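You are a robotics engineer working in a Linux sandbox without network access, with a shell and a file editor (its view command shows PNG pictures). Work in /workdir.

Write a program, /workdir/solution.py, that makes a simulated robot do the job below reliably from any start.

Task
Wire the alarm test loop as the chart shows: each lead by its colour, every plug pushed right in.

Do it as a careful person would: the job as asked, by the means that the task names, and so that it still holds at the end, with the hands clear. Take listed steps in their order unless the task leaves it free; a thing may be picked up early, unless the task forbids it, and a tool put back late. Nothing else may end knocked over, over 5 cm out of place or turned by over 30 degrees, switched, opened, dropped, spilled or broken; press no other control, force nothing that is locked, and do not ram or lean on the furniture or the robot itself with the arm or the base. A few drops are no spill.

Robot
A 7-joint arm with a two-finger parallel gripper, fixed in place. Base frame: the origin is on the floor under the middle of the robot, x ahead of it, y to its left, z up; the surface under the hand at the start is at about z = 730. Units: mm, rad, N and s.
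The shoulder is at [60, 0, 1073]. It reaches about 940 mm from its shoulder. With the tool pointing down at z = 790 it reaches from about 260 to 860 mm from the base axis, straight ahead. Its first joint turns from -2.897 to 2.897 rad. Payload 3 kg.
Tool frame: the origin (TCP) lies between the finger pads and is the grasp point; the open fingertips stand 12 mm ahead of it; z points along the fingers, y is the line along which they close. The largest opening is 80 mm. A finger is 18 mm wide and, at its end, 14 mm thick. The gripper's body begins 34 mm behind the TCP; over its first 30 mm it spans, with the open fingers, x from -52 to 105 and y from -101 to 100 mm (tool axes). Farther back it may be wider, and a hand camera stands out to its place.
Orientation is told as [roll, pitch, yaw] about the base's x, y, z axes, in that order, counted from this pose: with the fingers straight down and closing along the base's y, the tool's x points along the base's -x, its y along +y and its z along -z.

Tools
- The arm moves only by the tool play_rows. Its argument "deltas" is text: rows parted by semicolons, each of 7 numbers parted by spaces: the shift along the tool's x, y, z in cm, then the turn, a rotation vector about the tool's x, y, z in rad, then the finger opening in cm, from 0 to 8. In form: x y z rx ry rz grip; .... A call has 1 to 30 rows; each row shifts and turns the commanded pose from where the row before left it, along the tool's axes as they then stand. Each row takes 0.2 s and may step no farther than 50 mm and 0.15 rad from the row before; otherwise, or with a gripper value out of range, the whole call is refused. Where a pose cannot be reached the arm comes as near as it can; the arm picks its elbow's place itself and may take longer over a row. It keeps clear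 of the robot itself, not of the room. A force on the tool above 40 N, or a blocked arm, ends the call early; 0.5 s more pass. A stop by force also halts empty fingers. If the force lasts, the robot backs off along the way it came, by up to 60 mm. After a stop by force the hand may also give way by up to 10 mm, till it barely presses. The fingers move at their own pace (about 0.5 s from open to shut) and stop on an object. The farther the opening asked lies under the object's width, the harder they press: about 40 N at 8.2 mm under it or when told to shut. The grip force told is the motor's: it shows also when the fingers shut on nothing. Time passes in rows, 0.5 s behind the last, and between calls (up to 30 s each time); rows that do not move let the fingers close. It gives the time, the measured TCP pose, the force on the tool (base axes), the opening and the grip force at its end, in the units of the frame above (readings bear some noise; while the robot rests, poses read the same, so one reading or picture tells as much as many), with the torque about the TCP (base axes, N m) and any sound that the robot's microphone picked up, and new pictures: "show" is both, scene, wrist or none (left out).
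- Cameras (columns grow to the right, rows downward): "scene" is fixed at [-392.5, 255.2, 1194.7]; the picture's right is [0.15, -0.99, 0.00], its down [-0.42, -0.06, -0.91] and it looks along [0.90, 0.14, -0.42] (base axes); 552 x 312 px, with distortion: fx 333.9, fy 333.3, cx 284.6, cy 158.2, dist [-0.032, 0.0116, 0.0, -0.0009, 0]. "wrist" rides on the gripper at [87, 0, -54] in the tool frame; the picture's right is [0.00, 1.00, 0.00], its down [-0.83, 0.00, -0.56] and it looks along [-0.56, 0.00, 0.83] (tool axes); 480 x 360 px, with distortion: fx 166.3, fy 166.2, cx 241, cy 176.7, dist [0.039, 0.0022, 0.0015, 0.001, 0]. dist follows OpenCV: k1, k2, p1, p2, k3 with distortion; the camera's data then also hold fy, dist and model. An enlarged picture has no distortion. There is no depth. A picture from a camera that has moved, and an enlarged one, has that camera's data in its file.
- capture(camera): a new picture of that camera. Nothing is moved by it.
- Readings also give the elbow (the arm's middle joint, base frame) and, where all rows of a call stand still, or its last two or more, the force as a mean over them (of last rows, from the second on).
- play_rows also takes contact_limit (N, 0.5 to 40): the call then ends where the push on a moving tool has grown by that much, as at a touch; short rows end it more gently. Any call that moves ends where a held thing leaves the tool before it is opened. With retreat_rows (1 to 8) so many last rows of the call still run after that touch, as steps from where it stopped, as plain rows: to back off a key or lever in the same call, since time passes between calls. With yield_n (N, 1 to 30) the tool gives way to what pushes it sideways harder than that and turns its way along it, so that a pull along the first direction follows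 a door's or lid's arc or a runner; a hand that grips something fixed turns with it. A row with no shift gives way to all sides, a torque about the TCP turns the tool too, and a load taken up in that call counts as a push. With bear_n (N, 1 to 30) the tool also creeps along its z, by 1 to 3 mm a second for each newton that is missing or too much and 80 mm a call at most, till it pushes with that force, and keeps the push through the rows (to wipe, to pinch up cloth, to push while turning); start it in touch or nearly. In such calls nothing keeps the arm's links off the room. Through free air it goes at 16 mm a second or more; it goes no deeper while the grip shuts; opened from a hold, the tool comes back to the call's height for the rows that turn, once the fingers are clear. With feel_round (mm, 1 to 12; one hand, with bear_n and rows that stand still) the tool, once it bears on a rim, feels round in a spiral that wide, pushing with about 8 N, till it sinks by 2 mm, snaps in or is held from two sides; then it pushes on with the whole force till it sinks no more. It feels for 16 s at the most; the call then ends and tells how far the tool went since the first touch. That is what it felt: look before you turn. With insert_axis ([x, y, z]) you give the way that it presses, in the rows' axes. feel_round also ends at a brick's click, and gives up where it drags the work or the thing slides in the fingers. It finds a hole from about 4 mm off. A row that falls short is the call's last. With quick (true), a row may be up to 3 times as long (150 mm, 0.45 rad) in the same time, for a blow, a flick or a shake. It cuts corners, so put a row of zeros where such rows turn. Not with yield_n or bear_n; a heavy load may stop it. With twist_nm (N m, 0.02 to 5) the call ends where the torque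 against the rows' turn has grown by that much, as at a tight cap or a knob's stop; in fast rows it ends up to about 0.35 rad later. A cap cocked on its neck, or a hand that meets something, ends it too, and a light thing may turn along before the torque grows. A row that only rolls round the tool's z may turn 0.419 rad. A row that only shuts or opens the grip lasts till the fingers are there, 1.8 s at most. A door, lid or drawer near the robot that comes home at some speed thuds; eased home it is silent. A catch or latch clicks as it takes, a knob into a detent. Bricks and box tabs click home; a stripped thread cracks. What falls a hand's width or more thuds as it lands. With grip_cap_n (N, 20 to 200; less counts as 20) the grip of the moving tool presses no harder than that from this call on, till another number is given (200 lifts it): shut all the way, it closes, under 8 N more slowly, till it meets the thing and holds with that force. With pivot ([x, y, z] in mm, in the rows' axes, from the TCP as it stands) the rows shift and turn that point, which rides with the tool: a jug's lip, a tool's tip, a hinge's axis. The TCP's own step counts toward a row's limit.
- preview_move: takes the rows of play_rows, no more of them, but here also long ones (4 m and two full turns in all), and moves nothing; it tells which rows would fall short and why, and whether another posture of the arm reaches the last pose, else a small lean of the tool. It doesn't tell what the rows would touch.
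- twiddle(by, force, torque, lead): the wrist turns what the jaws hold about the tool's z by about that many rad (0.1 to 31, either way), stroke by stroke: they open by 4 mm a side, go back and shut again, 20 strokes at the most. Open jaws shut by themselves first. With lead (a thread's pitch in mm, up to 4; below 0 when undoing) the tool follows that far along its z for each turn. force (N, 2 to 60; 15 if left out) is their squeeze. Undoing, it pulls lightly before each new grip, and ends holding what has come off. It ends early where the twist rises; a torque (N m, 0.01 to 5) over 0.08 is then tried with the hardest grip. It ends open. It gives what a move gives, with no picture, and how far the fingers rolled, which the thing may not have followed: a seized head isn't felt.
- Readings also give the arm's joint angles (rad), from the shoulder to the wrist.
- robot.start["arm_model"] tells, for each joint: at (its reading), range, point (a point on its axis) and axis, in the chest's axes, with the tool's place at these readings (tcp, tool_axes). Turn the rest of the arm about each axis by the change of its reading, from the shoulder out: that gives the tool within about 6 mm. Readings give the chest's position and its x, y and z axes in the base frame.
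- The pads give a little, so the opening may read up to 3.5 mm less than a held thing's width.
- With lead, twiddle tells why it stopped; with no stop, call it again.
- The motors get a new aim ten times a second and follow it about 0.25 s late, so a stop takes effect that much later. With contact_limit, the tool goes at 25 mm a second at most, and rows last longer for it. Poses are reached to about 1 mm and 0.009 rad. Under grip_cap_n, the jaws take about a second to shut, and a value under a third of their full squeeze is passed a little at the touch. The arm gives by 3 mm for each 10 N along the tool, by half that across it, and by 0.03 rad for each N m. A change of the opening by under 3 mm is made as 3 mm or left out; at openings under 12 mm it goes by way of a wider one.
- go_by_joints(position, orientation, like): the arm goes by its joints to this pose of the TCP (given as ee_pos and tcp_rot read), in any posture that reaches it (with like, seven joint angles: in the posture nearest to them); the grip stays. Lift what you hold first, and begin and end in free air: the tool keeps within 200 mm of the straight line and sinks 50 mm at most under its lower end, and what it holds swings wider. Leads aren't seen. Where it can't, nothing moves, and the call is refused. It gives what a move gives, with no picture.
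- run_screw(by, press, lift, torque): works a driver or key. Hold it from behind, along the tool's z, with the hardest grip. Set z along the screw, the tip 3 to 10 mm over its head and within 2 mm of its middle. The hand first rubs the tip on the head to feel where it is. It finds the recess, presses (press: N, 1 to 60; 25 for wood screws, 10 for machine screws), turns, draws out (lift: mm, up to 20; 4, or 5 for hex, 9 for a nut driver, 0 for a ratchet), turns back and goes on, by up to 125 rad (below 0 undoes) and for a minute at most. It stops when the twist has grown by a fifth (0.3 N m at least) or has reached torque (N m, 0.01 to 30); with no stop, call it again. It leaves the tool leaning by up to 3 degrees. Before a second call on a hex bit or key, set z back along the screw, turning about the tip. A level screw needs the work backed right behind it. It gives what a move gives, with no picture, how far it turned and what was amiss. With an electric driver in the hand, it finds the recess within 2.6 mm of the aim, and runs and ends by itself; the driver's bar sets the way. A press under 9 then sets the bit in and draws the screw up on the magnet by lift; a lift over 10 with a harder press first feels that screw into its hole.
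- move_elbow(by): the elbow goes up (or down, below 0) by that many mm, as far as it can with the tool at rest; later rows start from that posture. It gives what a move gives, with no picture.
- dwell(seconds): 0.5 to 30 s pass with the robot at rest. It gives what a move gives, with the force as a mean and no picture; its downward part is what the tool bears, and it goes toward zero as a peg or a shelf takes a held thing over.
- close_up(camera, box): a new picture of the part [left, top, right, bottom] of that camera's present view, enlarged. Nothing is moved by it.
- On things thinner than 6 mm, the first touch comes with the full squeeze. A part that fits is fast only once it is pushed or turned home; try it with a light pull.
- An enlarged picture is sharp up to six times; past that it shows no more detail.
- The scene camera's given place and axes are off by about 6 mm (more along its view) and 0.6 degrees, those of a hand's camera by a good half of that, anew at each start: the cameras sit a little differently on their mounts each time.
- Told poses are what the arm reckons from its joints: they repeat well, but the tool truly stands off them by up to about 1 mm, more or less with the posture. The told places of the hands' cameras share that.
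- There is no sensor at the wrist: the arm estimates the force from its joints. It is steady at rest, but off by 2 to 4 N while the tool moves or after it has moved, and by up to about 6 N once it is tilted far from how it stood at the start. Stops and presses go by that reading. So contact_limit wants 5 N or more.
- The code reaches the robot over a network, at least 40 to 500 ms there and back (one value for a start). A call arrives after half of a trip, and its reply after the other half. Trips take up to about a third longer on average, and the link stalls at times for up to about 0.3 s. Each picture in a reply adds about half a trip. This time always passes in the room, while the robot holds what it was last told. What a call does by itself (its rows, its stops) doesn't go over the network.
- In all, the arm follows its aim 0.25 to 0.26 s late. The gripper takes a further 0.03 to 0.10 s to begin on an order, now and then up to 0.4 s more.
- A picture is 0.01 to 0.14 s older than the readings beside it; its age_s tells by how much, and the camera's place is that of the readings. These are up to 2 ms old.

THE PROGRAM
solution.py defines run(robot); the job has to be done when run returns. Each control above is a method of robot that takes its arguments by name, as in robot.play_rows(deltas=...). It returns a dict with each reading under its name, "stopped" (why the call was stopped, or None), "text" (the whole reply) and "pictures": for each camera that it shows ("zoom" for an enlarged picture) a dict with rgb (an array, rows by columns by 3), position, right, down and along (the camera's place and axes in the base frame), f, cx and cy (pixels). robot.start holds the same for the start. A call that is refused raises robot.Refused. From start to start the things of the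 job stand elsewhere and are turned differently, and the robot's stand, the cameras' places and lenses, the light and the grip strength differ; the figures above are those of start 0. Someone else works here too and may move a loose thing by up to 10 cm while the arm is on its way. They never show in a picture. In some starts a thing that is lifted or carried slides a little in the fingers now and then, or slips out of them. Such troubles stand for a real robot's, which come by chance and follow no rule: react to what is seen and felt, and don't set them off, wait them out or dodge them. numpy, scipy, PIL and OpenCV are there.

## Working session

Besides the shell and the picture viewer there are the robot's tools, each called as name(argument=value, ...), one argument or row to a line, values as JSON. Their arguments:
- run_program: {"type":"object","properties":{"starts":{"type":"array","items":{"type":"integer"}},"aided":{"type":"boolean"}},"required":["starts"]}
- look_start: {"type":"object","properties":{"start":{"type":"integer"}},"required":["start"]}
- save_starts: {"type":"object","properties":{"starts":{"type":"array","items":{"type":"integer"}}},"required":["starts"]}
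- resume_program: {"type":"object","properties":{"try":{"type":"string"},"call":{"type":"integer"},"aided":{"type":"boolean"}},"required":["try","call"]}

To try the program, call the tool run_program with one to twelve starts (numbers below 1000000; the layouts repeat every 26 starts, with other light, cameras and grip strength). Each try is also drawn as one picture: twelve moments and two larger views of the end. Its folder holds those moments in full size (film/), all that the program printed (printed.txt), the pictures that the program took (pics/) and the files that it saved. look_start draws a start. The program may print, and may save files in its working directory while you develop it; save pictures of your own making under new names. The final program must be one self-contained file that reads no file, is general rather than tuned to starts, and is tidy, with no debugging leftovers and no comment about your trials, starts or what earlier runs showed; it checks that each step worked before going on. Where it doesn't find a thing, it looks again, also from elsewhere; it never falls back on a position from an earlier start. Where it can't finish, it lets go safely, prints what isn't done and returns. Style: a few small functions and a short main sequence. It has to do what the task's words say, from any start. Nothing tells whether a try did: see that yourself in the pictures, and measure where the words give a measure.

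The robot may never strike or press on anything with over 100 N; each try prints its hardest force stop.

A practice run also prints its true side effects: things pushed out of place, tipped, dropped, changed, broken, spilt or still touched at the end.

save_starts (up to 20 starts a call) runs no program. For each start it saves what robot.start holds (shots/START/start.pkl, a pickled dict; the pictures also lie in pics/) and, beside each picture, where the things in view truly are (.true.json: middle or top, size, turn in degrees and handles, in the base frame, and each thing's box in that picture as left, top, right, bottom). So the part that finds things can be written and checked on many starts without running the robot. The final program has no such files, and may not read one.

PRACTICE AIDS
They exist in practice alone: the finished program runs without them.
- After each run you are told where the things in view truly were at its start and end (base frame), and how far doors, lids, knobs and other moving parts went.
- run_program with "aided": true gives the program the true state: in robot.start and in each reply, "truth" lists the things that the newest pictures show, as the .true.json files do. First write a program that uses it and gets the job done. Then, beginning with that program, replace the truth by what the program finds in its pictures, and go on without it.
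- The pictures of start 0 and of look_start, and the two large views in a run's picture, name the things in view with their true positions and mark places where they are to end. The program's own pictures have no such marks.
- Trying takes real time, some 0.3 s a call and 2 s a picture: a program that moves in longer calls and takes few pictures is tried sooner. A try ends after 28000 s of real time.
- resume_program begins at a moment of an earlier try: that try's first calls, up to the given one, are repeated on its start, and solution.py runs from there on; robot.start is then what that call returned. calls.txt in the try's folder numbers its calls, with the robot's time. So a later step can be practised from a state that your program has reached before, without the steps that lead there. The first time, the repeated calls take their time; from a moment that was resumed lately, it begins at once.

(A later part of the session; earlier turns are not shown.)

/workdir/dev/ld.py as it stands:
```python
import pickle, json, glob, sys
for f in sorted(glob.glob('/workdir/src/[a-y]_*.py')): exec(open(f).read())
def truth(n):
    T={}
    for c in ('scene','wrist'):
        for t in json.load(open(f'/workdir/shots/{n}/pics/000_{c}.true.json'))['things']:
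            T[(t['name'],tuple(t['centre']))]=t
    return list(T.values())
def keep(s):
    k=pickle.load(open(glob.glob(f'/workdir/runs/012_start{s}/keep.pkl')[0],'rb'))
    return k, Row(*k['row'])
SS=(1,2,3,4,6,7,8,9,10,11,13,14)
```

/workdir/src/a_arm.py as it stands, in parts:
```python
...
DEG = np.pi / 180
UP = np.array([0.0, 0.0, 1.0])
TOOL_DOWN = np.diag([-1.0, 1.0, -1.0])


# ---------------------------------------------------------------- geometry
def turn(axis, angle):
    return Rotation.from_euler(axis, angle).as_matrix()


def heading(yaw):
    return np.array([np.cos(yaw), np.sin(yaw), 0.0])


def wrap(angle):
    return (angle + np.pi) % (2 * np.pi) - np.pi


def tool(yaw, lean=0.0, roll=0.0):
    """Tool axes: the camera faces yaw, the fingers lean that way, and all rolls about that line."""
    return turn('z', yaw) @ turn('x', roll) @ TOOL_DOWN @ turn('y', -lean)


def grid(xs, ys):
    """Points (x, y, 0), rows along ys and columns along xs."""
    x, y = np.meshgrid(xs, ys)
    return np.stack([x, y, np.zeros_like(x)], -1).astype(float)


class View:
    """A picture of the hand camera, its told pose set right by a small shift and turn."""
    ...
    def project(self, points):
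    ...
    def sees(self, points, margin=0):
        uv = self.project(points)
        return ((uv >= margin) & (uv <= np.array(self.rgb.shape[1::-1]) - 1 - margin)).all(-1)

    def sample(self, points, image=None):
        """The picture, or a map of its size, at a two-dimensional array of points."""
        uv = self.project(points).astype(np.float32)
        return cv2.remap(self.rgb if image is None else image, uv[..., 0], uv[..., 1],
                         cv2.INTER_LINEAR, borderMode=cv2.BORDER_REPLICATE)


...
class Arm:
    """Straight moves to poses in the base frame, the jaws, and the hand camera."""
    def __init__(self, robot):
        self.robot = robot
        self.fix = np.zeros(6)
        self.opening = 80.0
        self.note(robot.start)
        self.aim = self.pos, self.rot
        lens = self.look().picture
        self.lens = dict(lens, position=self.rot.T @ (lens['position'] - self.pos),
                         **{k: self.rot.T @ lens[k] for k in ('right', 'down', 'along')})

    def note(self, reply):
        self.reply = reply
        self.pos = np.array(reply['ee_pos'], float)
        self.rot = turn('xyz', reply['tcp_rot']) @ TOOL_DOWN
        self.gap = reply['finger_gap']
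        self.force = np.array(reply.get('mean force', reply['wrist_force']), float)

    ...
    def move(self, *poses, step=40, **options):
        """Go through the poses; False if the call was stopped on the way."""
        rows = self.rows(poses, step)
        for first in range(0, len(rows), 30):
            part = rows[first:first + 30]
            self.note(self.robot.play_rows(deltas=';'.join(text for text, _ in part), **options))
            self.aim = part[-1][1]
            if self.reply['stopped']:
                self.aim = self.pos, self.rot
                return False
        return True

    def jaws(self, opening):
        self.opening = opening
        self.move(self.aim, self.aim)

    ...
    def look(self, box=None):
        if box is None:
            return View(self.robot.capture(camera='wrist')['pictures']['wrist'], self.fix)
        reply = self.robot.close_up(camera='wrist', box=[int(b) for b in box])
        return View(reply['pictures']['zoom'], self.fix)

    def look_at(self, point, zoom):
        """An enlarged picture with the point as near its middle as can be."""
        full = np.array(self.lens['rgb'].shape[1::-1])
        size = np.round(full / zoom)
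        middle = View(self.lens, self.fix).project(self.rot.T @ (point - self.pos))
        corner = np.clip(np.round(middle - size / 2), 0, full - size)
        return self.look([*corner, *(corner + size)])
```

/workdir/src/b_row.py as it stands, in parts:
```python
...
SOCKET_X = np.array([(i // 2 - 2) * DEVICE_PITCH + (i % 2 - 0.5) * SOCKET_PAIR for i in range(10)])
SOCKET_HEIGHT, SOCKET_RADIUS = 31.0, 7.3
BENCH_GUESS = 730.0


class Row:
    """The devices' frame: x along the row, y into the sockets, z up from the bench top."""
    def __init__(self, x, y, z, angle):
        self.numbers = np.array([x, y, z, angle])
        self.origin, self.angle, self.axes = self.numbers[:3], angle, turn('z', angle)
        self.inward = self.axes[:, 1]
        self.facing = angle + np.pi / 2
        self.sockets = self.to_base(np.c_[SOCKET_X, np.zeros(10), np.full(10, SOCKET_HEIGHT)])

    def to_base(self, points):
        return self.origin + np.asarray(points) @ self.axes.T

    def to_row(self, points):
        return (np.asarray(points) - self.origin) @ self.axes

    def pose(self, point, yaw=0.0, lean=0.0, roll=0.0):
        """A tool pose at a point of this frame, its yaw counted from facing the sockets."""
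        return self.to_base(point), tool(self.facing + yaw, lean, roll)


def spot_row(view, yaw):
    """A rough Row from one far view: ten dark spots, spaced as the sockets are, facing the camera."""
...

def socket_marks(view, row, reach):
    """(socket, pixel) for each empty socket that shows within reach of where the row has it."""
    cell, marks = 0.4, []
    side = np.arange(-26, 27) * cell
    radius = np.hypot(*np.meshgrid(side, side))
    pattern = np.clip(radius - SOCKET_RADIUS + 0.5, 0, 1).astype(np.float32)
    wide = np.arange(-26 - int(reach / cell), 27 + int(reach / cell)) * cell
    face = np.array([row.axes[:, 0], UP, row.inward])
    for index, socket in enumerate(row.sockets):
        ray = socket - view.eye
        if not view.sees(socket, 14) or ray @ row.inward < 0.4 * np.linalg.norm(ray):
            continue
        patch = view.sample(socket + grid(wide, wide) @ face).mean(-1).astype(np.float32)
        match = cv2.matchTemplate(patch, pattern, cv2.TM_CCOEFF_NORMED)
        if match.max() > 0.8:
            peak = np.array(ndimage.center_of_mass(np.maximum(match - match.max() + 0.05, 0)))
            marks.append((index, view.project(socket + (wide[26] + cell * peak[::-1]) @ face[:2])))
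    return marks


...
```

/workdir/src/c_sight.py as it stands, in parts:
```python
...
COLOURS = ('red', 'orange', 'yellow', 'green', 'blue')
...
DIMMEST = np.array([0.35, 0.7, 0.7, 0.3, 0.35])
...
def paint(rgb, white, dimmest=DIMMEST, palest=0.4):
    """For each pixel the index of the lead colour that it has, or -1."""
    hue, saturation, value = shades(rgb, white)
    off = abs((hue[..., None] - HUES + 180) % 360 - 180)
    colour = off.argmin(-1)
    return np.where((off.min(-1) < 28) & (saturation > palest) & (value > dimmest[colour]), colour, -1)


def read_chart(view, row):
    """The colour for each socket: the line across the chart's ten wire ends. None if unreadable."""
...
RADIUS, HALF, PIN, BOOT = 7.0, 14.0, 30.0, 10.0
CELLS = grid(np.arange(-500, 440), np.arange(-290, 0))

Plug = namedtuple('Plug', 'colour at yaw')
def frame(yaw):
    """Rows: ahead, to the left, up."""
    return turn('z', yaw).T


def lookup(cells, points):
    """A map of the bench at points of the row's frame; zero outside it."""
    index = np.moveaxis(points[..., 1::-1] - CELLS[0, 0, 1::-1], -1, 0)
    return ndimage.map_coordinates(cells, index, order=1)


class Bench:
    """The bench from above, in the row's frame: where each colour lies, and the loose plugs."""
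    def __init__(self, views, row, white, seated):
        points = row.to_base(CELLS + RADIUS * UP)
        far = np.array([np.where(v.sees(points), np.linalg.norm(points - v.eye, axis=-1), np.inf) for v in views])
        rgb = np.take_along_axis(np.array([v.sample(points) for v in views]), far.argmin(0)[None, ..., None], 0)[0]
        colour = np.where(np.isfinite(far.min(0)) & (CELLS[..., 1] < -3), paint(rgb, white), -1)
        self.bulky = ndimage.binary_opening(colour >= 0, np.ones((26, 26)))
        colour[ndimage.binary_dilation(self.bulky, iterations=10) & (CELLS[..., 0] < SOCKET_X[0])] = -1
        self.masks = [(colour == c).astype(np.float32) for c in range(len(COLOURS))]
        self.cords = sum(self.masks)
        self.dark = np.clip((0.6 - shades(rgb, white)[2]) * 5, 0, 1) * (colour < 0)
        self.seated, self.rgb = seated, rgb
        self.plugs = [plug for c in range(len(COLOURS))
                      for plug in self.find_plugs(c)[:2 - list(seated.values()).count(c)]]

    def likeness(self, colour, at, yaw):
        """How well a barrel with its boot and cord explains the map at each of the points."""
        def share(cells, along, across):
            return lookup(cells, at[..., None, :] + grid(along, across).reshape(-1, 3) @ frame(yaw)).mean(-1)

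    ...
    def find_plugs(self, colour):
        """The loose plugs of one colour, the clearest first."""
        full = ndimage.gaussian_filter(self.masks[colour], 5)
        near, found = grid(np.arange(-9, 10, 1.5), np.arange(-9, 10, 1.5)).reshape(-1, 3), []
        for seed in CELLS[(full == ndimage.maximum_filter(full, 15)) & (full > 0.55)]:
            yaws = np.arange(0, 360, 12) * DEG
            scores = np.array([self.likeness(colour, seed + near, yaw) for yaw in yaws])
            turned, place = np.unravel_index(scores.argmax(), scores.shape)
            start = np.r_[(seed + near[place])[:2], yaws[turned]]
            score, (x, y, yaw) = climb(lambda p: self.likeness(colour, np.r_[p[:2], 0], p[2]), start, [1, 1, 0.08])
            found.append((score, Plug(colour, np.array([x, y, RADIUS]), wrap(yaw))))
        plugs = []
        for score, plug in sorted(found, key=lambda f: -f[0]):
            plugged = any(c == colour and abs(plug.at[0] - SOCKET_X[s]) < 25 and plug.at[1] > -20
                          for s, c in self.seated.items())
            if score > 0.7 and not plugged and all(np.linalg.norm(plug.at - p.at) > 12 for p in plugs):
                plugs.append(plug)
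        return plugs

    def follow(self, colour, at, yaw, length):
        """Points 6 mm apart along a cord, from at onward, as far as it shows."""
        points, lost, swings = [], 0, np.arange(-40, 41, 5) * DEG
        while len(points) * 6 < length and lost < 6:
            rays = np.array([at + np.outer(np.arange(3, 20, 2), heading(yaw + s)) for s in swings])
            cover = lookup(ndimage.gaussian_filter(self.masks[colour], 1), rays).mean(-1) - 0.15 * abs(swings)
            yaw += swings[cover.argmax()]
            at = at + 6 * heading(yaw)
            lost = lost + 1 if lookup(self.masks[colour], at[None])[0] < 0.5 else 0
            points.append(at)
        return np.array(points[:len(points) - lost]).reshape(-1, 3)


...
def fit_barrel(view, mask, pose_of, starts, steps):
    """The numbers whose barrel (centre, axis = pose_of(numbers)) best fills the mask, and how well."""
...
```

```bash
cd /workdir && grep -n "lean\|for " runs/010_start0/solution.py | tail -12; python3 - <<'E'
import re
p='/workdir/src/a_arm.py'; s=open(p).read()
s=s.replace("""        lens = self.look().picture
""","""        self.shoulder = np.add(robot.start['chest position'], SHOULDER)
        lens = self.look().picture
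""")
s=s.replace("TOOL_DOWN = np.diag([-1.0, 1.0, -1.0])\n","TOOL_DOWN = np.diag([-1.0, 1.0, -1.0])\nSHOULDER = (60.0, 0.0, 0.0)\n")
s=s.replace("""            if self.reply['stopped']:
""","""            if self.reply['stopped'] or any(key.startswith('out of reach') for key in self.reply):
""")
s=s.replace('''False if the call was stopped on the way."""''','''False if the call was stopped or fell short."""''')
s=s.replace("""    def jaws(self, opening):""",'''    def swing_to(self, pos, rot):
        """Go by the joints, to the posture with the elbow up and the wrist unflipped."""
        ray = pos - self.shoulder
        azimuth, yaw = np.arctan2(ray[1], ray[0]), np.arctan2(-rot[0, 1], rot[1, 1])
        like = [azimuth, 0.4, 0.0, 2.1, 0.0, 0.9, azimuth - self.unwound(pos, yaw)]
        angles = Rotation.from_matrix(rot @ TOOL_DOWN).as_euler('xyz')
        try:
            self.note(self.robot.go_by_joints(position=pos.tolist(), orientation=angles.tolist(), like=like))
        except self.robot.Refused:
            return False
        arrived = not self.reply['stopped'] and np.linalg.norm(self.pos - pos) < 5
        self.aim = (pos, rot) if arrived else (self.pos, self.rot)
        return arrived

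    def unwound(self, pos, yaw):
        """The yaw, counted from the middle of the last joint's range there without crossing its ends."""
        middle = np.arctan2(*(pos - self.shoulder)[1::-1]) + 45 * DEG
        return middle + wrap(yaw - middle)

    def within_reach(self, pos, rot):
        """Whether the pose leaves the elbow a little bent and the last joint short of its ends."""
        ray = pos - 207 * rot[:, 2] - self.shoulder
        along = ray @ rot[:, 2]
        spin = wrap(np.arctan2(-rot[0, 1], rot[1, 1]) - np.arctan2(ray[1], ray[0]) - 45 * DEG)
        return np.hypot(along, np.sqrt(ray @ ray - along ** 2) - 88) < 708 and abs(spin) < 150 * DEG

    def jaws(self, opening):''')
open(p,'w').write(s)

p='/workdir/src/b_row.py'; s=open(p).read()
s=s.replace("BENCH_GUESS = 730.0\n","BENCH_GUESS = 730.0\nFACING = np.pi / 2\n")
s=s.replace("        self.facing = angle + np.pi / 2\n","")
s=s.replace('''yaw=0.0, lean=0.0, roll=0.0):
        """A tool pose at a point of this frame, its yaw counted from facing the sockets."""
        return self.to_base(point), tool(self.facing + yaw, lean, roll)''','''yaw=FACING, lean=0.0, roll=0.0):
        """A tool pose that is given in this frame."""
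        return self.to_base(point), tool(self.angle + yaw, lean, roll)''')
a=s.index('def socket_marks'); 
s=s[:a]+'''def see_socket(view, row, index, reach):
    """Where on the devices' face an empty socket shows, within reach of where the row has it."""
    socket, cell = row.sockets[index], 0.4
    ray = socket - view.eye
    if not view.sees(socket, 14) or ray @ row.inward < 0.4 * np.linalg.norm(ray):
        return None
    side = np.arange(-26, 27) * cell
    pattern = np.clip(np.hypot(*np.meshgrid(side, side)) - SOCKET_RADIUS + 0.5, 0, 1).astype(np.float32)
    wide = np.arange(-26 - int(reach / cell), 27 + int(reach / cell)) * cell
    face = np.array([row.axes[:, 0], UP, row.inward])
    patch = view.sample(socket + grid(wide, wide) @ face).mean(-1).astype(np.float32)
    match = cv2.matchTemplate(patch, pattern, cv2.TM_CCOEFF_NORMED)
    if match.max() < 0.7:
        return None
    peak = np.array(ndimage.center_of_mass(np.maximum(match - match.max() + 0.05, 0)))
    return socket + (wide[26] + cell * peak[::-1]) @ face[:2]


def socket_marks(view, row, reach):
    """(socket, pixel) for each empty socket that shows."""
    places = [see_socket(view, row, index, reach) for index in range(len(SOCKET_X))]
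    return [(index, view.project(place)) for index, place in enumerate(places) if place is not None]


def fit_row(sightings, row, leeway):
    """The Row and the camera's mounting error that best explain the sockets seen, and the misfit.

    leeway is how far the bench top may lie from the given row's.
    """
    def misfit(numbers):
        sockets = Row(*numbers[:4]).sockets
        errors = [(View(picture, numbers[4:]).project(sockets[[i for i, _ in marks]]) - [m for _, m in marks])
                  * 170 / picture['f'] / 0.25 for picture, marks in sightings if marks]
        return np.r_[np.concatenate(errors).ravel(), (numbers[2] - row.origin[2]) / leeway,
                     numbers[4:7] / [3.0, 3.0, 6.0], numbers[7:] / 0.006]

    fit = optimize.least_squares(misfit, np.r_[row.numbers, np.zeros(6)], loss='soft_l1', x_scale='jac')
    return Row(*fit.x[:4]), fit.x[4:], np.median(abs(fit.fun))

'''
open(p,'w').write(s)

p='/workdir/src/c_sight.py'; s=open(p).read()
s=s.replace("np.arange(-500, 440)","np.arange(-500, 385)")
s=s.replace("""        self.bulky = ndimage.binary_opening(colour >= 0, np.ones((26, 26)))
        colour[ndimage.binary_dilation(self.bulky, iterations=10) & (CELLS[..., 0] < SOCKET_X[0])] = -1
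""","""        disc = cv2.getStructuringElement(cv2.MORPH_ELLIPSE, (33, 33))
        solid = cv2.morphologyEx(ndimage.binary_closing(colour >= 0).astype(np.uint8), cv2.MORPH_OPEN, disc)
        self.bulky = ndimage.binary_dilation(solid, iterations=4)
        colour[self.bulky] = -1
""")
s=s.replace("        self.cords = sum(self.masks)\n","")
s=s.replace("""count(c)]]
""","""count(c)]]
        self.cords = (colour >= 0).astype(np.float32)
        for plug in self.plugs:
            local = abs((CELLS - plug.at) @ frame(plug.yaw).T)
            self.cords[(local[..., 0] < HALF + 5) & (local[..., 1] < RADIUS + 4) & (colour == plug.colour)] = 0
""")
s=s.replace("score > 0.7 and","score > 0.8 and")
s=s.replace("""        points, lost, swings = [], 0, np.arange(-40, 41, 5) * DEG
""","""        points, lost, swings = [], 0, np.arange(-40, 41, 5) * DEG
        soft = ndimage.gaussian_filter(self.masks[colour], 1)
""").replace("lookup(ndimage.gaussian_filter(self.masks[colour], 1), rays)","lookup(soft, rays)")
open(p,'w').write(s)
E
cat > src/d_plan.py <<'E'

# ---------------------------------------------------------------- room for the hand

Grasp = namedtuple('Grasp', 'cost at yaw lean roll opening')
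Drag = namedtuple('Drag', 'cost at yaw lean shift')

DEEP, SHALLOW, PRESSING = 1.2, 4.6, 1.0
FINGER_ROOM = 7.0


def tip_drop(lean):
    """How far the lowest edge of the fingertips lies under the TCP."""
    return 12 * np.cos(lean) + 9 * np.sin(lean)


def hold_point(lean):
    """Where along the barrel the TCP leaves the fingers room before the socket's face."""
    return HALF - FINGER_ROOM - 9 * np.cos(lean) - 12 * np.sin(lean)


def clearance(points, at, rot, opening):
    """How near the hand comes to the points. Its parts are boxes that reach back along the tool."""
    inner = opening / 2 if opening else -9
    back, front, near, far, tip = np.array([[-9, 9, inner, opening / 2 + 15, 12],
                                            [-11, 11, inner, opening / 2 + 32, -8],
                                            [-21, 21, -99, 101, -34],
                                            [-52, 0, -99, 22, -45],
                                            [0, 105, -99, 28, -46]]).T
    x, y, z = ((points - at) @ rot).T[..., None]
    return np.max([back - x, x - front, near - abs(y), abs(y) - far, z - tip], 0).min(initial=99)


def ridge(xs, profile):
    """Points of a (y, z) profile, drawn out along the row."""
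    return np.array([(x, y, z) for x in xs for y, z in profile], float)


DEVICES = np.vstack([
    ridge(np.arange(-330, 331, 6), [(-4, 10), (0, 25), (0, 42), (0, 58), (14, 70), (14, 81), (40, 96), (40, 110)]),
    ridge(np.arange(230, 303, 6), [(18, 88), (25, 96), (32, 106)]),
    ridge(np.arange(-540, -400, 6), [(-40, 15), (-40, 30), (-30, 44), (0, 44)])])


def plug_points(at, yaw):
    """Points on the upper half of a plug."""
    arc = np.array([[0, np.cos(a), np.sin(a)] for a in np.arange(0, 181, 45) * DEG])
    rings = [(along, RADIUS) for along in np.linspace(-HALF, HALF, 8)]
    rings += [(along, 3.4) for along in np.r_[-HALF - BOOT:-HALF:4, HALF + 4:HALF + PIN + 1:4]]
    return at + np.vstack([radius * arc + [along, 0, 0] for along, radius in rings]) @ frame(yaw)


class Planner:
    """Chooses grasps and drags that the arm reaches and that keep the hand off other things."""

    def __init__(self, arm, row, bench, chance):
        self.arm, self.row, self.bench, self.chance = arm, row, bench, chance
        seated = [plug_points([SOCKET_X[s], -HALF, SOCKET_HEIGHT], FACING) for s in bench.seated]
        self.fixed = np.vstack([DEVICES, CELLS[::4, ::4][bench.bulky[::4, ::4]] + 30 * UP, *seated])

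    def loose(self, but=None):
        return np.vstack([np.zeros((0, 3))] + [plug_points(p.at, p.yaw) for p in self.bench.plugs if p is not but])

    def free(self, at, yaw, lean, roll, opening, margin=3.0):
        return (self.arm.within_reach(*self.row.pose(at, yaw, lean, roll))
                and clearance(self.fixed, at, tool(yaw, lean, roll), opening) > margin)

    def roll_at(self, socket, lean):
        """The least roll with which a plug held at this lean can be pushed home, or None."""
        for roll in np.array([0, -8, 8, -14, -18, -22, -25]) * DEG:
            held = np.array([0, hold_point(lean) - HALF, DEEP + tip_drop(lean) - RADIUS])
            at = [SOCKET_X[socket], 0, SOCKET_HEIGHT] + turn('y', roll) @ held
            if self.free(at, FACING, lean, roll, 24, 2.0):
                return roll
        return None

    def cords_near(self, at, yaw, along, across):
        """The square millimetres of cord in a patch on both sides of a line."""
        return lookup(self.bench.cords, at + grid(along, np.r_[-across, across]) @ frame(yaw)).sum()

    def covered(self, plug):
        return (self.cords_near(plug.at, plug.yaw, np.arange(-12, 13), np.arange(0.5, 5)) > 12
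                or self.cords_near(plug.at, plug.yaw, np.arange(HALF + 5, HALF + PIN - 3), np.array([0.5])) > 4)

    def grasp(self, plug, socket):
        """The best way to take the plug by its barrel so that it can go to the socket, or None."""
        if self.covered(plug):
            return None
        near, options = np.vstack([self.loose(plug), plug_points(plug.at, plug.yaw)]), []
        near = near[np.linalg.norm(near - plug.at, axis=1) < 130]
        for lean in np.array([10, 15, 20, 25]) * DEG:
            roll = self.roll_at(socket, lean)
            if roll is None:
                continue
            for skew, opening in product(np.array([0, -12, 12, -24, 24, -36, 36]) * DEG, (21, 26, 32, 40)):
                yaw = plug.yaw + skew
                middle = plug.at + 7 * abs(skew) * heading(plug.yaw)
                cords = self.cords_near(middle, yaw, np.arange(-13, 12), np.arange(6, opening / 2 + 17))
                at = middle + hold_point(lean) * heading(yaw)
                at[2] = (SHALLOW if cords > 6 else DEEP) + tip_drop(lean)
                room = clearance(near, at, tool(yaw, lean), opening)
                if room > 1.8 and self.free(at, yaw, lean, 0, opening):
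                    cost = (abs(skew) * 5 + lean * 5 + abs(roll) * 4 + opening * 0.02 + 0.4 * max(5 - room, 0)
                            + (cords > 6) * (0.6 + 2 * lean + 3 * abs(skew)) + cords * 0.004)
                    options.append(Grasp(cost, at, yaw, lean, roll, opening))
        return min(options, key=lambda option: option.cost, default=None)

    def drag(self, plug, cord):
        """The best way to put the shut fingers on the plug's cord and draw it into the open, or None."""
        loose, holds = self.loose(), []
        for (count, point), yaw, (lean, inset) in product(enumerate(cord), np.arange(0, 181, 15) * DEG,
                                                          ((6 * DEG, 7), (14 * DEG, 4), (22 * DEG, 2.5), (22 * DEG, 6))):
            at = point - (12 * np.sin(lean) - 9 * np.cos(lean) + inset) * heading(yaw)
            at[2] = PRESSING + tip_drop(lean)
            if lookup(self.bench.masks[plug.colour], point[None])[0] > 0.5:
                patch = point + grid(np.arange(-inset - 2, 20 - inset), np.arange(-16, 17)) @ frame(yaw)
                strange = (lookup(self.bench.cords, patch) - lookup(self.bench.masks[plug.colour], patch)).clip(0).sum()
                cost = 0.5 * count + 3 * lean + abs(yaw - FACING) + 0.02 * strange + (lean > 0.3) * 0.4 * inset
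                holds.append((cost + self.chance.random(), at, yaw, lean))
        for cost, at, yaw, lean in sorted(holds, key=lambda hold: hold[0]):
            if self.free(at + 2 * UP, yaw, lean, 0, 0, 2.5) and clearance(loose, at, tool(yaw, lean), 0) > 2:
                ways = self.ways_out(plug, at, yaw, lean)
                if ways:
                    return Drag(cost, at, yaw, lean, min(ways, key=lambda way: way[0])[1])
        return None

    def ways_out(self, plug, at, yaw, lean):
        """(cost, shift) of the straight drags that are free from this hold."""
        others, ways = self.loose(plug), []
        for angle, length in product(np.arange(0, 360, 22.5) * DEG, (35, 55, 75, 95, 115, 135)):
            shift = length * heading(angle)
            goal, path = plug.at + shift, np.outer(np.linspace(0.2, 1, 5), shift)
            astray = np.linalg.norm(goal[:2] - np.clip(goal[:2], [-320, -215], [290, -128]))
            if astray > 60 or not all(self.free(at + 2 * UP + step, yaw, lean, 0, 0, 2.5) for step in path):
                continue
            swept = (path[:, None] + [at, plug.at, plug.at + 30 * heading(plug.yaw)]).reshape(-1, 1, 3)
            bumps = (np.linalg.norm((others - swept)[..., :2], axis=-1).min(0) < 18).sum()
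            crowd = (np.linalg.norm((others - goal)[:, :2], axis=-1) < 36).sum()
            cords = self.cords_near(goal, plug.yaw, np.arange(-15, 45), np.arange(0.5, 25))
            ways.append((0.3 * astray + 0.02 * length + 0.02 * bumps + 0.05 * crowd + 0.004 * cords
                         + 0.05 * max(shift @ heading(plug.yaw), 0) + self.chance.random(), shift))
        return ways

E
cat > src/e_job.py <<'E'

# ---------------------------------------------------------------- the job

HIGH, CARRY, HOVER = 200.0, 95.0, 55.0
MOST_STEPS = 45


class Job:
    def __init__(self, robot):
        self.arm = Arm(robot)
        self.chance = np.random.default_rng(0)
        self.row = self.chart = self.white = None
        self.seated, self.stubborn = {}, set()

    # ------------------------------------------------------------ getting about

    def go(self, at, yaw=FACING, lean=0.0, roll=0.0, **options):
        return self.arm.move(self.row.pose(at, yaw, lean, roll), **options)

    def rise(self, height=HIGH):
        """Straight up, and back from the devices."""
        arm = self.arm
        pos, rot = arm.aim
        x, y, z = self.row.to_row(pos)
        if z < height - 1:
            arm.move((pos + UP * min(45, height - z), rot), (self.row.to_base([x, min(y, -70), height]), rot))

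    def fly(self, at, yaw=FACING, lean=0.0):
        """With an empty hand: up, across by the joints, and down to the pose."""
        self.rise()
        above = self.row.pose([at[0], min(at[1], -70), max(at[2], HIGH)], yaw, lean)
        if not (self.arm.swing_to(*above) or self.arm.move(above)):
            return False
        return at[2] >= HIGH or self.go(at, yaw, lean)

    # ------------------------------------------------------------ finding things

    def find_row(self):
        arm = self.arm
        for x, y, yaw in ((410, 380, 90), (300, 330, 90), (520, 330, 90), (450, 200, 45), (450, 0, 0), (410, -380, -90)):
            pose = np.array([x, y, BENCH_GUESS + 270]), tool(yaw * DEG, 10 * DEG)
            if arm.swing_to(*pose) or arm.move(pose):
                self.row = spot_row(arm.look(), yaw * DEG)
                if self.row and self.calibrate():
                    return True
        return False

    def calibrate(self):
        """Fit the row and the camera's mounting to views of the sockets, and feel for the bench top."""
        sightings = []
        for at, yaw, lean in (((-190, -80, 125), 135, 0), ((-190, -60, 90), 90, 0), ((-130, -80, 125), 45, 5),
                              ((130, -80, 125), 45, 15), ((150, -60, 100), 90, 25), ((130, -80, 125), 135, 5)):
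            if self.go(at, yaw * DEG, lean * DEG) if sightings else self.fly(at, yaw * DEG, lean * DEG):
                view = self.arm.look()
                sightings.append((view.picture, socket_marks(view, self.row, 9)))
        if sum(len(marks) for _, marks in sightings) < 15:
            return False
        self.row, self.arm.fix, misfit = fit_row(sightings, self.row, 3.0)
        log('row', self.row.numbers, self.arm.fix[:3], misfit)
        x, y, _, angle = self.row.numbers
        self.row, self.arm.fix, misfit = fit_row(sightings, Row(x, y, self.feel_bench(), angle), 0.01)
        log('row', self.row.numbers, self.arm.fix[:3], misfit)
        return misfit < 2

    def feel_bench(self):
        """The height of the bench top, from a light touch on a bare spot."""
        bench = self.survey()
        spots = CELLS[50:170:5, 300:700:5].reshape(-1, 3)
        spot = spots[lookup(ndimage.distance_transform_edt(sum(bench.masks) == 0), spots).argmax()]
        self.arm.jaws(0)
        if not self.fly(spot + 20 * UP):
            return self.row.origin[2]
        self.go(spot + 8 * UP, step=3)
        level = self.arm.pos[2] - 12
        log('touch', spot, level, self.arm.force)
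        self.go(spot + 40 * UP)
        return level if abs(level - self.row.origin[2]) < 3 else self.row.origin[2]

    def find_chart(self):
        for x, y, z, lean in ((0, -70, 260, 45), (0, -110, 230, 45), (60, -90, 300, 40), (-40, -130, 300, 50)):
            if self.fly((x, y, z), FACING, lean * DEG):
                self.chart = read_chart(self.arm.look([90, 20, 390, 245]), self.row)
                if self.chart:
                    return True
        return False

    def survey(self, aside=0):
        """Look over the whole bench; aside moves the viewpoints."""
        views, xs = [], [-275, -35, 205]
        if self.row.to_row(self.arm.pos)[0] > 0:
            xs.reverse()
        for x in xs:
            at = (x - aside, -95 - abs(aside), HIGH)
            self.go(at, lean=-10 * DEG) if views else self.fly(at, lean=-10 * DEG)
            views.append(self.arm.look([90, 0, 390, 225]))
        if self.white is None:
            self.white = np.median(views[1].rgb.reshape(-1, 3), axis=0)
        return Bench(views, self.row, self.white, dict(self.seated))

    def barrel_view(self, colour, point, zoom):
        view = self.arm.look_at(point, zoom)
        return view, paint(view.rgb, self.white, DIMMEST * 0.3) == colour

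    def look_again(self, plug):
        """The plug as it shows from close by, or None if it no longer lies there."""
        row = self.row
        view, mask = self.barrel_view(plug.colour, row.to_base(plug.at), 4.5)
        start = np.r_[plug.at[:2], plug.yaw]
        (x, y, yaw), filled = fit_barrel(view, mask, lambda p: (row.to_base([*p[:2], RADIUS]), heading(p[2] + row.angle)),
                                         [start], [2, 2, 0.08])
        log('again', np.r_[x, y, yaw] - start, filled)
        if filled < 0.8 or np.hypot(x - start[0], y - start[1]) > 12:
            return None
        return Plug(plug.colour, np.array([x, y, RADIUS]), yaw)

    def look_in_hand(self, colour, held):
        """The barrel's middle in the tool frame and the lean that makes it level, with the view."""
        pos, rot = self.arm.pos, self.arm.rot
        view, mask = self.barrel_view(colour, pos + rot @ (held[:3] + [-8, 0, 0]), 5)
        starts = [held + [x, 0, z, lean] for x, z, lean in product((0, -5, 5), (0, -3, 3), (0, -0.15, 0.15))]
        found, filled = fit_barrel(view, mask, lambda p: (pos + rot @ p[:3], rot @ [-np.cos(p[3]), 0, np.sin(p[3])]),
                                   starts, [1.5, 0.5, 1, 0.04])
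        log('in hand', found[:3], found[3] / DEG, 'was', held[:3], held[3] / DEG, filled)
        return (found if filled > 0.8 else None), view

    # ------------------------------------------------------------ handling

    def drag(self, drag):
        arm, aloft = self.arm, drag.at + HOVER * UP
        self.rise()
        arm.jaws(0)
        if self.fly(aloft, drag.yaw, drag.lean):
            self.go(drag.at + 12 * UP, drag.yaw, drag.lean)
            if self.go(drag.at, drag.yaw, drag.lean, step=4):
                log('pressing', self.row.to_row(arm.pos)[2] - tip_drop(drag.lean), arm.force)
                self.go(drag.at + drag.shift, drag.yaw, drag.lean, step=10)

    def pick(self, plug, grasp):
        """Take the plug; gives how it sits in the hand, as look_in_hand does, or None."""
        arm = self.arm
        self.rise()
        arm.jaws(grasp.opening)
        if not self.fly(grasp.at + HOVER * UP, grasp.yaw, grasp.lean):
            return None
        seen = self.look_again(plug)
        if seen is None:
            return None
        at = grasp.at + seen.at - plug.at
        yaw = grasp.yaw + np.clip(wrap(seen.yaw - plug.yaw), -0.06, 0.06)
        if not (self.go(at + 18 * UP, yaw, grasp.lean) and self.go(at, yaw, grasp.lean, step=6)):
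            return None
        log('down', self.row.to_row(arm.pos) - at, arm.force)
        arm.jaws(0)
        log('gap', arm.gap)
        if not 11 < arm.gap < 14.2:
            arm.jaws(grasp.opening)
            return None
        ahead = -hold_point(grasp.lean) * heading(0) + (RADIUS - self.row.to_row(arm.pos)[2]) * UP
        return np.r_[tool(0, grasp.lean).T @ ahead, grasp.lean]

    def poised(self, target, held, roll, depth):
        """The pose that holds the plug level, its tip that deep in the socket at target."""
        rot = tool(self.row.angle + FACING, held[3], roll)
        return target + (depth - HALF - PIN) * self.row.inward - rot @ held[:3], rot

    def carry(self, grasp, socket, held):
        arm, row = self.arm, self.row
        start = row.to_row(arm.aim[0])
        yaw = arm.unwound(arm.pos, grasp.yaw + row.angle) - row.angle
        before = self.poised(row.sockets[socket], held, grasp.roll, -40)
        lifted = np.r_[(start - 12 * heading(yaw))[:2], CARRY]
        over = np.r_[row.to_row(before[0])[:2], CARRY]
        path = [row.pose(lifted + (over - lifted) * t, yaw + (FACING - yaw) * t, grasp.lean, 0) for t in (0, 1 / 3, 2 / 3, 1)]
        return arm.move(*path, before, step=18) and arm.gap > 11

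    def insert(self, colour, socket, held, roll):
        """Line the held plug up with the socket and push it home."""
        arm, row = self.arm, self.row
        for _ in range(3):
            held, view = self.look_in_hand(colour, held)
            if held is None:
                return False
            seen = see_socket(view, row, socket, 4)
            target = row.sockets[socket] if seen is None else seen
            log('socket', None if seen is None else seen - row.sockets[socket])
            if self.enter(target, held, roll) and self.push_home(row.to_row(arm.pos + arm.rot @ held[:3])[1] + HALF):
                return True
            if not arm.move((arm.pos - 3 * row.inward, arm.aim[1]), self.poised(target, held, roll, -40), step=10):
                return False
        return False

    def enter(self, target, held, roll):
        """Bring the pin into the hole; feel for it if it meets the rim."""
        arm, inward = self.arm, self.row.inward

        def depth():
            return (arm.pos + arm.rot @ held[:3] - target) @ inward + HALF + PIN

        arm.move(self.poised(target, held, roll, -6), step=12)
        arm.move(self.poised(target, held, roll, 8), step=3)
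        log('entered', depth(), arm.force)
        if depth() < 5.5:
            arm.move(self.poised(target, held, roll, -1), step=3)
            arm.move(arm.aim, arm.aim, bear_n=12, feel_round=5, insert_axis=(arm.aim[1].T @ inward).tolist())
            arm.aim = arm.pos, arm.rot
            log('felt', depth(), arm.force, arm.reply['stopped'], arm.reply.get('heard'))
        return depth() > 5.5

    def push_home(self, front):
        """Push the held plug, whose barrel's front is at this y, till it snaps in."""
        arm, inward = self.arm, self.row.inward
        start, rot = arm.aim
        start = start + ((arm.pos - start) @ inward) * inward
        for beyond in (6, 9, 12):
            moved = arm.move((start + (beyond - front) * inward, rot), step=3)
            short = -front - (arm.pos - start) @ inward
            log('push', beyond, short, arm.force, arm.reply.get('heard'), arm.reply['stopped'])
            if 'snap' in str(arm.reply.get('heard')):
                return True
            if not moved or -arm.force @ inward > 28:
                break
        return False

    def let_go(self):
        """Take the load off, then open."""
        arm = self.arm
        arm.move((arm.pos, arm.aim[1]))
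        arm.jaws(24)

    def put_down(self):
        """Lay what the hand holds on the open bench."""
        if self.arm.opening == 0 and self.arm.gap > 3:
            x = np.clip(self.row.to_row(self.arm.pos)[0], -280, 250)
            self.rise(CARRY)
            self.go((x, -130, CARRY), lean=10 * DEG, step=18)
            self.go((x, -130, 24), lean=10 * DEG, step=10)
            self.arm.jaws(30)

    def wire(self, plug, socket, grasp):
        held = self.pick(plug, grasp)
        if held is not None and self.carry(grasp, socket, held) and self.insert(plug.colour, socket, held, grasp.roll):
            self.seated[socket] = plug.colour
            self.let_go()
            return True
        log('failed', self.arm.reply['stopped'])
        self.put_down()
        return False

    # ------------------------------------------------------------ choosing

    def choices(self, bench):
        """(cost, plug, socket) for the loose plugs: leads near the devices first, and pulled rather than pushed."""
        for colour in range(len(COLOURS)):
            sockets = [s for s, c in enumerate(self.chart) if c == colour and s not in self.seated]
            plugs = sorted((p for p in bench.plugs if p.colour == colour), key=lambda p: p.at[0])
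            for plug in plugs:
                if len(sockets) == 1:
                    yield -10, plug, sockets[0]
                    continue
                other = plugs[0] if plug is not plugs[0] else plugs[-1]
                socket = sockets[int(plug.at[0] > other.at[0] if other is not plug else np.cos(plug.yaw) > 0)]
                span = np.linalg.norm(other.at[:2] - [SOCKET_X[socket], -100])
                yield -(plug.at[1] + other.at[1]) / 12 + max(370 - span, 0) / 15, plug, socket

    def step(self, bench):
        """Wire one plug, or draw one into the open; False if there is nothing to be done."""
        planner, options = Planner(self.arm, self.row, bench, self.chance), []
        for cost, plug, socket in self.choices(bench):
            grasp = None if socket in self.stubborn else planner.grasp(plug, socket)
            options.append((cost + (grasp.cost if grasp else 8), plug, socket, grasp))
        for _, plug, socket, grasp in sorted(options, key=lambda option: option[0]):
            if grasp:
                log('WIRE', COLOURS[plug.colour], socket, plug.at, plug.yaw / DEG, grasp.at, np.array(grasp[2:5]) / DEG, grasp.opening)
                draw(bench, plug, grasp)
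                if not self.wire(plug, socket, grasp):
                    self.stubborn.add(socket)
                return True
            boot = plug.at - (HALF + BOOT) * heading(plug.yaw)
            drag = planner.drag(plug, bench.follow(plug.colour, boot, plug.yaw + np.pi, 150))
            self.stubborn.discard(socket)
            if drag:
                log('DRAG', COLOURS[plug.colour], plug.at, plug.yaw / DEG, drag.at, np.array(drag[2:4]) / DEG, drag.shift)
                draw(bench, plug, drag)
                self.drag(drag)
                return True
        return False


def run(robot):
    job = Job(robot)
    if not (job.find_row() and job.find_chart()):
        print('Not done: the sockets or the chart could not be made out.')
        return
    for _ in range(MOST_STEPS):
        bench = job.survey()
        if len(job.seated) == len(job.chart) or not job.step(bench):
            break
    draw(bench)
    job.rise()
    print('seated', sorted(job.seated))
E
cat > src/z_debug.py <<'E'

# debugging aids
import os, pickle
_n = [0]; _arm = []
_init = Arm.__init__
def _i(self, robot): _arm.append(self); _init(self, robot)
Arm.__init__ = _i
def log(*a):
    f = lambda v: ('%.2f' % v if isinstance(v, float) else '[' + ' '.join('%.1f' % u for u in v) + ']' if isinstance(v, np.ndarray) else str(v))
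    print('%.0f' % _arm[0].reply['time'], *map(f, a), flush=True)
def draw(bench, plug=None, act=None):
    im = bench.rgb.copy(); P = lambda q: tuple(int(round(u)) for u in q[:2] - CELLS[0, 0, :2])
    for p in bench.plugs: cv2.line(im, P(p.at), P(p.at + 44 * heading(p.yaw)), (255, 0, 255), 1)
    if act is not None:
        o = getattr(act, 'opening', 0) / 2
        for s in (-1, 1):
            q = act.at + np.array([[-7, s * o, 0], [11, s * o, 0], [11, s * (o + 15), 0], [-7, s * (o + 15), 0]]) @ frame(act.yaw)
            cv2.polylines(im, [np.array([P(u) for u in q])], True, (255, 255, 255), 1)
        if hasattr(act, 'shift'): cv2.arrowedLine(im, P(act.at), P(act.at + act.shift), (255, 255, 255), 1)
    im = np.ascontiguousarray(im[::-1, :, ::-1]); cv2.putText(im, '%d t=%.0f' % (_n[0], _arm[0].reply['time']), (3, 280), 0, .6, (0, 255, 255), 2)
    cv2.imwrite('b%02d.png' % _n[0], im); _n[0] += 1
E
cat > dev/build.sh <<'E'
cd /workdir && cat src/[a-z]_*.py > solution.py && python3 -m pyflakes solution.py 2>/dev/null; python3 -m py_compile solution.py
E
cat > dev/x3.py <<'E'
exec(open('/workdir/dev/ld.py').read())
import time
class A(Arm):
    def __init__(s): s.shoulder=np.array([60,0,1073.])
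for s in (1,3,8,13):
    k,row=keep(s); V=[View(p,k['fix']) for p in k['top']]
    white=np.median(V[1].rgb.reshape(-1,3),0)
    b=Bench(V,row,white,{}); pl=Planner(A(),row,b,np.random.default_rng(0))
    print(s,row.origin.round(),[[None if (r:=pl.roll_at(i,l*DEG)) is None else round(r/DEG) for l in (10,15,20,25)] for i in (0,4,7,8,9)])
    for p in b.plugs:
        t0=time.time(); g=pl.grasp(p,3); t1=time.time()
        if g: print(' ',COLOURS[p.colour],p.at.round(),round(p.yaw/DEG),'G',round(g.cost,1),g.at.round(),(np.array(g[2:5])/DEG).round(),g.opening,round(t1-t0,2))
        else:
            d=pl.drag(p,b.follow(p.colour,p.at-24*heading(p.yaw),p.yaw+np.pi,150))
            print(' ',COLOURS[p.colour],p.at.round(),round(p.yaw/DEG),'D',d and (round(d.cost,1),d.at.round(),(np.array(d[2:4])/DEG).round(),d.shift.round()),round(time.time()-t1,2))
E
sh dev/build.sh; python3 dev/x3.py
```

```text
33:        print('go', np.round(p,1), 'err', np.round(s.p-p,1), 'rot err', np.round(Rot.from_matrix(s.R.T@R).as_rotvec(),3), 'F', o['wrist_force'], 't', o['time'], 'gap', o['finger_gap'], [l for l in o['text'].split('\n') if 'heard' in l])
50:    A=sum(np.eye(3)-np.outer(d,d) for o,d in rs); b=sum((np.eye(3)-np.outer(d,d))@o for o,d in rs)
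51:    p=np.linalg.solve(A,b); return p,[round(np.linalg.norm(np.cross(p-o,d)),2) for o,d in rs]
55:    for k in ('right','down','along'): pic[k]=T@pic[k]
65:def plugs(o,col): return [(t['centre'],t['yaw'],t['tilt']) for t in o['truth'] if t['name']==col+' plug']
76:    for col,c,yaw,lean,clear,sx in [('blue',[546,344,737],0,5,4.5,647),('yellow',[252,290.3,737],182,12,4.5,173),('orange',[187,382.3,737],188,0,5.0,306)]:
78:        R=tool(D(yaw),D(lean)); h=12*np.cos(D(lean))+9*np.sin(D(lean))+clear-7
79:        c=c-np.tan(D(lean))*h*np.array([np.cos(D(yaw)),np.sin(D(yaw)),0])
83:        R=tool(D(90),D(lean)); S=np.array([sx,520.5,761])
87:        o=a.go(S+[0,-7,h],R,step=3); print(plugs(o,col)); print({k:v for k,v in o.items() if k not in('truth','text','pictures')})
91:    for p,l,r in [([705,505,768],10,0),([760,505,768],10,0),([760,505,768],15,15),([760,505,768],15,-15),([705,560,768],15,15),([705,560,768],15,-15)]:
93:        o=robot.preview_move(deltas=';'.join(' '.join('%.5f' % v for v in r) for r in rows)); print(p,l,r,{k:v for k,v in o.items() if k!='truth'})
1 [460. 520. 732.] [[0, 0, 0, 0], [0, 0, 0, 0], [0, 0, 0, 0], [None, 0, 0, 0], [None, None, -18, -14]]
  red [-229.  -31.    7.] -180 D (np.float64(2.0), array([-187.,  -30.,   15.]), array([90., 14.]), array([  -0., -135.,    0.])) 0.21
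  red [223. -38.   7.] 0 D (np.float64(1.6), array([181., -38.,  14.]), array([90.,  6.]), array([  -0., -135.,    0.])) 0.22
  orange [ 283. -110.    7.] 0 G 1.4 [ 279. -110.   15.] [ 0. 10.  0.] 26 0.03
  orange [-169.  -91.    7.] 177 G 5.4 [-170.  -93.   15.] [141.  10.   0.] 40 0.03
  yellow [ 282. -201.    7.] 0 G 1.4 [ 278. -201.   15.] [ 0. 10.  0.] 26 0.03
  yellow [-170. -224.    7.] -176 G 1.4 [-166. -224.   15.] [-176.   10.    0.] 26 0.03
  green [142. -54.   7.] 0 D (np.float64(2.4), array([100., -54.,  14.]), array([90.,  6.]), array([-81., -81.,   0.])) 0.17
  green [-308.  -42.    7.] 176 D None 0.17
  blue [-292. -124.    7.] 178 G 1.4 [-288. -124.   15.] [178.  10.   0.] 26 0.03
  blue [ 160. -132.    7.] 0 G 2.7 [ 156. -132.   18.] [ 0. 10.  0.] 26 0.03
3 [460. 519. 729.] [[0, 0, 0, 0], [0, 0, 0, 0], [0, 0, 0, 0], [None, 0, 0, 0], [None, None, -18, -14]]
  red [-326.  -52.    7.] 170 D (np.float64(1.4), array([-285.,  -59.,   14.]), array([90.,  6.]), array([ 81., -81.,   0.])) 0.23
  red [ 121. -119.    7.] -9 G 1.4 [ 117. -118.   15.] [-9. 10.  0.] 26 0.03
  orange [207. -83.   7.] -7 D (np.float64(1.5), array([165., -77.,  14.]), array([90.,  6.]), array([ -0., -55.,   0.])) 0.25
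  orange [-241.  -16.    7.] 171 D (np.float64(3.6), array([-183.,  -26.,   15.]), array([90., 14.]), array([  -0., -115.,    0.])) 0.22
  yellow [-291. -138.    7.] 174 G 1.4 [-287. -139.   15.] [174.  10.   0.] 26 0.03
  yellow [ 151. -222.    7.] -7 G 1.4 [ 147. -222.   15.] [-7. 10.  0.] 26 0.03
  green [ 283. -194.    7.] -5 G 1.4 [ 279. -194.   15.] [-5. 10.  0.] 26 0.03
  green [-167. -143.    7.] 173 G 2.6 [-163. -144.   18.] [173.  10.   0.] 26 0.03
  blue [-272. -182.    7.] 174 G 1.4 [-269. -182.   15.] [174.  10.   0.] 26 0.03
  blue [130. -36.   7.] 45 G 5.4 [132. -37.  15.] [81. 10.  0.] 40 0.03
8 [411. 519. 729.] [[0, 0, 0, 0], [0, 0, 0, 0], [0, 0, 0, 0], [None, 0, 0, 0], [None, 0, 0, 0]]
  red [157. -27.   7.] 11 D (np.float64(2.5), array([110., -35.,  15.]), array([90., 14.]), array([ -44., -106.,    0.])) 0.23
  red [-287. -110.    7.] -170 G 1.4 [-283. -110.   15.] [-170.   10.    0.] 26 0.03
  orange [ 304. -109.    7.] -11 G 1.4 [ 301. -109.   15.] [-11.  10.   0.] 26 0.03
  orange [-138.  -14.    7.] 168 D (np.float64(3.7), array([-80., -27.,  15.]), array([90., 14.]), array([  52., -125.,    0.])) 0.22
  yellow [ 321. -239.    7.] -5 G 1.4 [ 317. -239.   15.] [-5. 10.  0.] 26 0.03
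  yellow [-131. -211.    7.] 176 G 2.7 [-127. -212.   18.] [176.  10.   0.] 26 0.03
  green [ 297. -196.    7.] -7 G 1.4 [ 293. -195.   15.] [-7. 10.  0.] 26 0.03
  green [-151. -139.    7.] 173 G 1.4 [-147. -140.   15.] [173.  10.   0.] 26 0.03
  blue [-294. -197.    7.] -180 G 1.4 [-291. -197.   15.] [-180.   10.    0.] 26 0.03
  blue [ 157. -192.    7.] -1 G 2.6 [ 153. -192.   18.] [-1. 10.  0.] 26 0.03
13 [460. 519. 729.] [[0, 0, 0, 0], [0, 0, 0, 0], [0, 0, 0, 0], [None, 0, 0, 0], [None, None, -18, -14]]
  red [-306.  -66.    7.] 175 D (np.float64(1.4), array([-265.,  -69.,   14.]), array([90.,  6.]), array([ 29., -69.,   0.])) 0.24
  red [ 144. -103.    7.] -4 G 6.4 [ 144. -104.   18.] [20. 10.  0.] 40 0.03
  orange [-174.  -84.    7.] 172 G 8.5 [-176.  -86.   18.] [136.  10.   0.] 40 0.04
  orange [ 276. -133.    7.] -5 G 1.4 [ 272. -132.   15.] [-5. 10.  0.] 26 0.04
  yellow [ 320. -217.    7.] 0 G 1.4 [ 316. -217.   15.] [ 0. 10.  0.] 26 0.03
  yellow [-132. -237.    7.] -171 G 2.7 [-128. -236.   18.] [-171.   10.    0.] 26 0.03
  green [269. -29.   7.] 0 D (np.float64(2.5), array([227., -29.,  15.]), array([90., 14.]), array([ -52., -125.,    0.])) 0.22
  green [-183.  -29.    7.] 177 D (np.float64(2.3), array([-141.,  -30.,   15.]), array([90., 14.]), array([  -0., -115.,    0.])) 0.23
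  blue [-218. -223.    7.] -173 G 1.4 [-214. -222.   15.] [-173.   10.    0.] 26 0.04
  blue [ 233. -193.    7.] 3 G 2.7 [ 229. -194.   18.] [ 3. 10.  0.] 26 0.03
```

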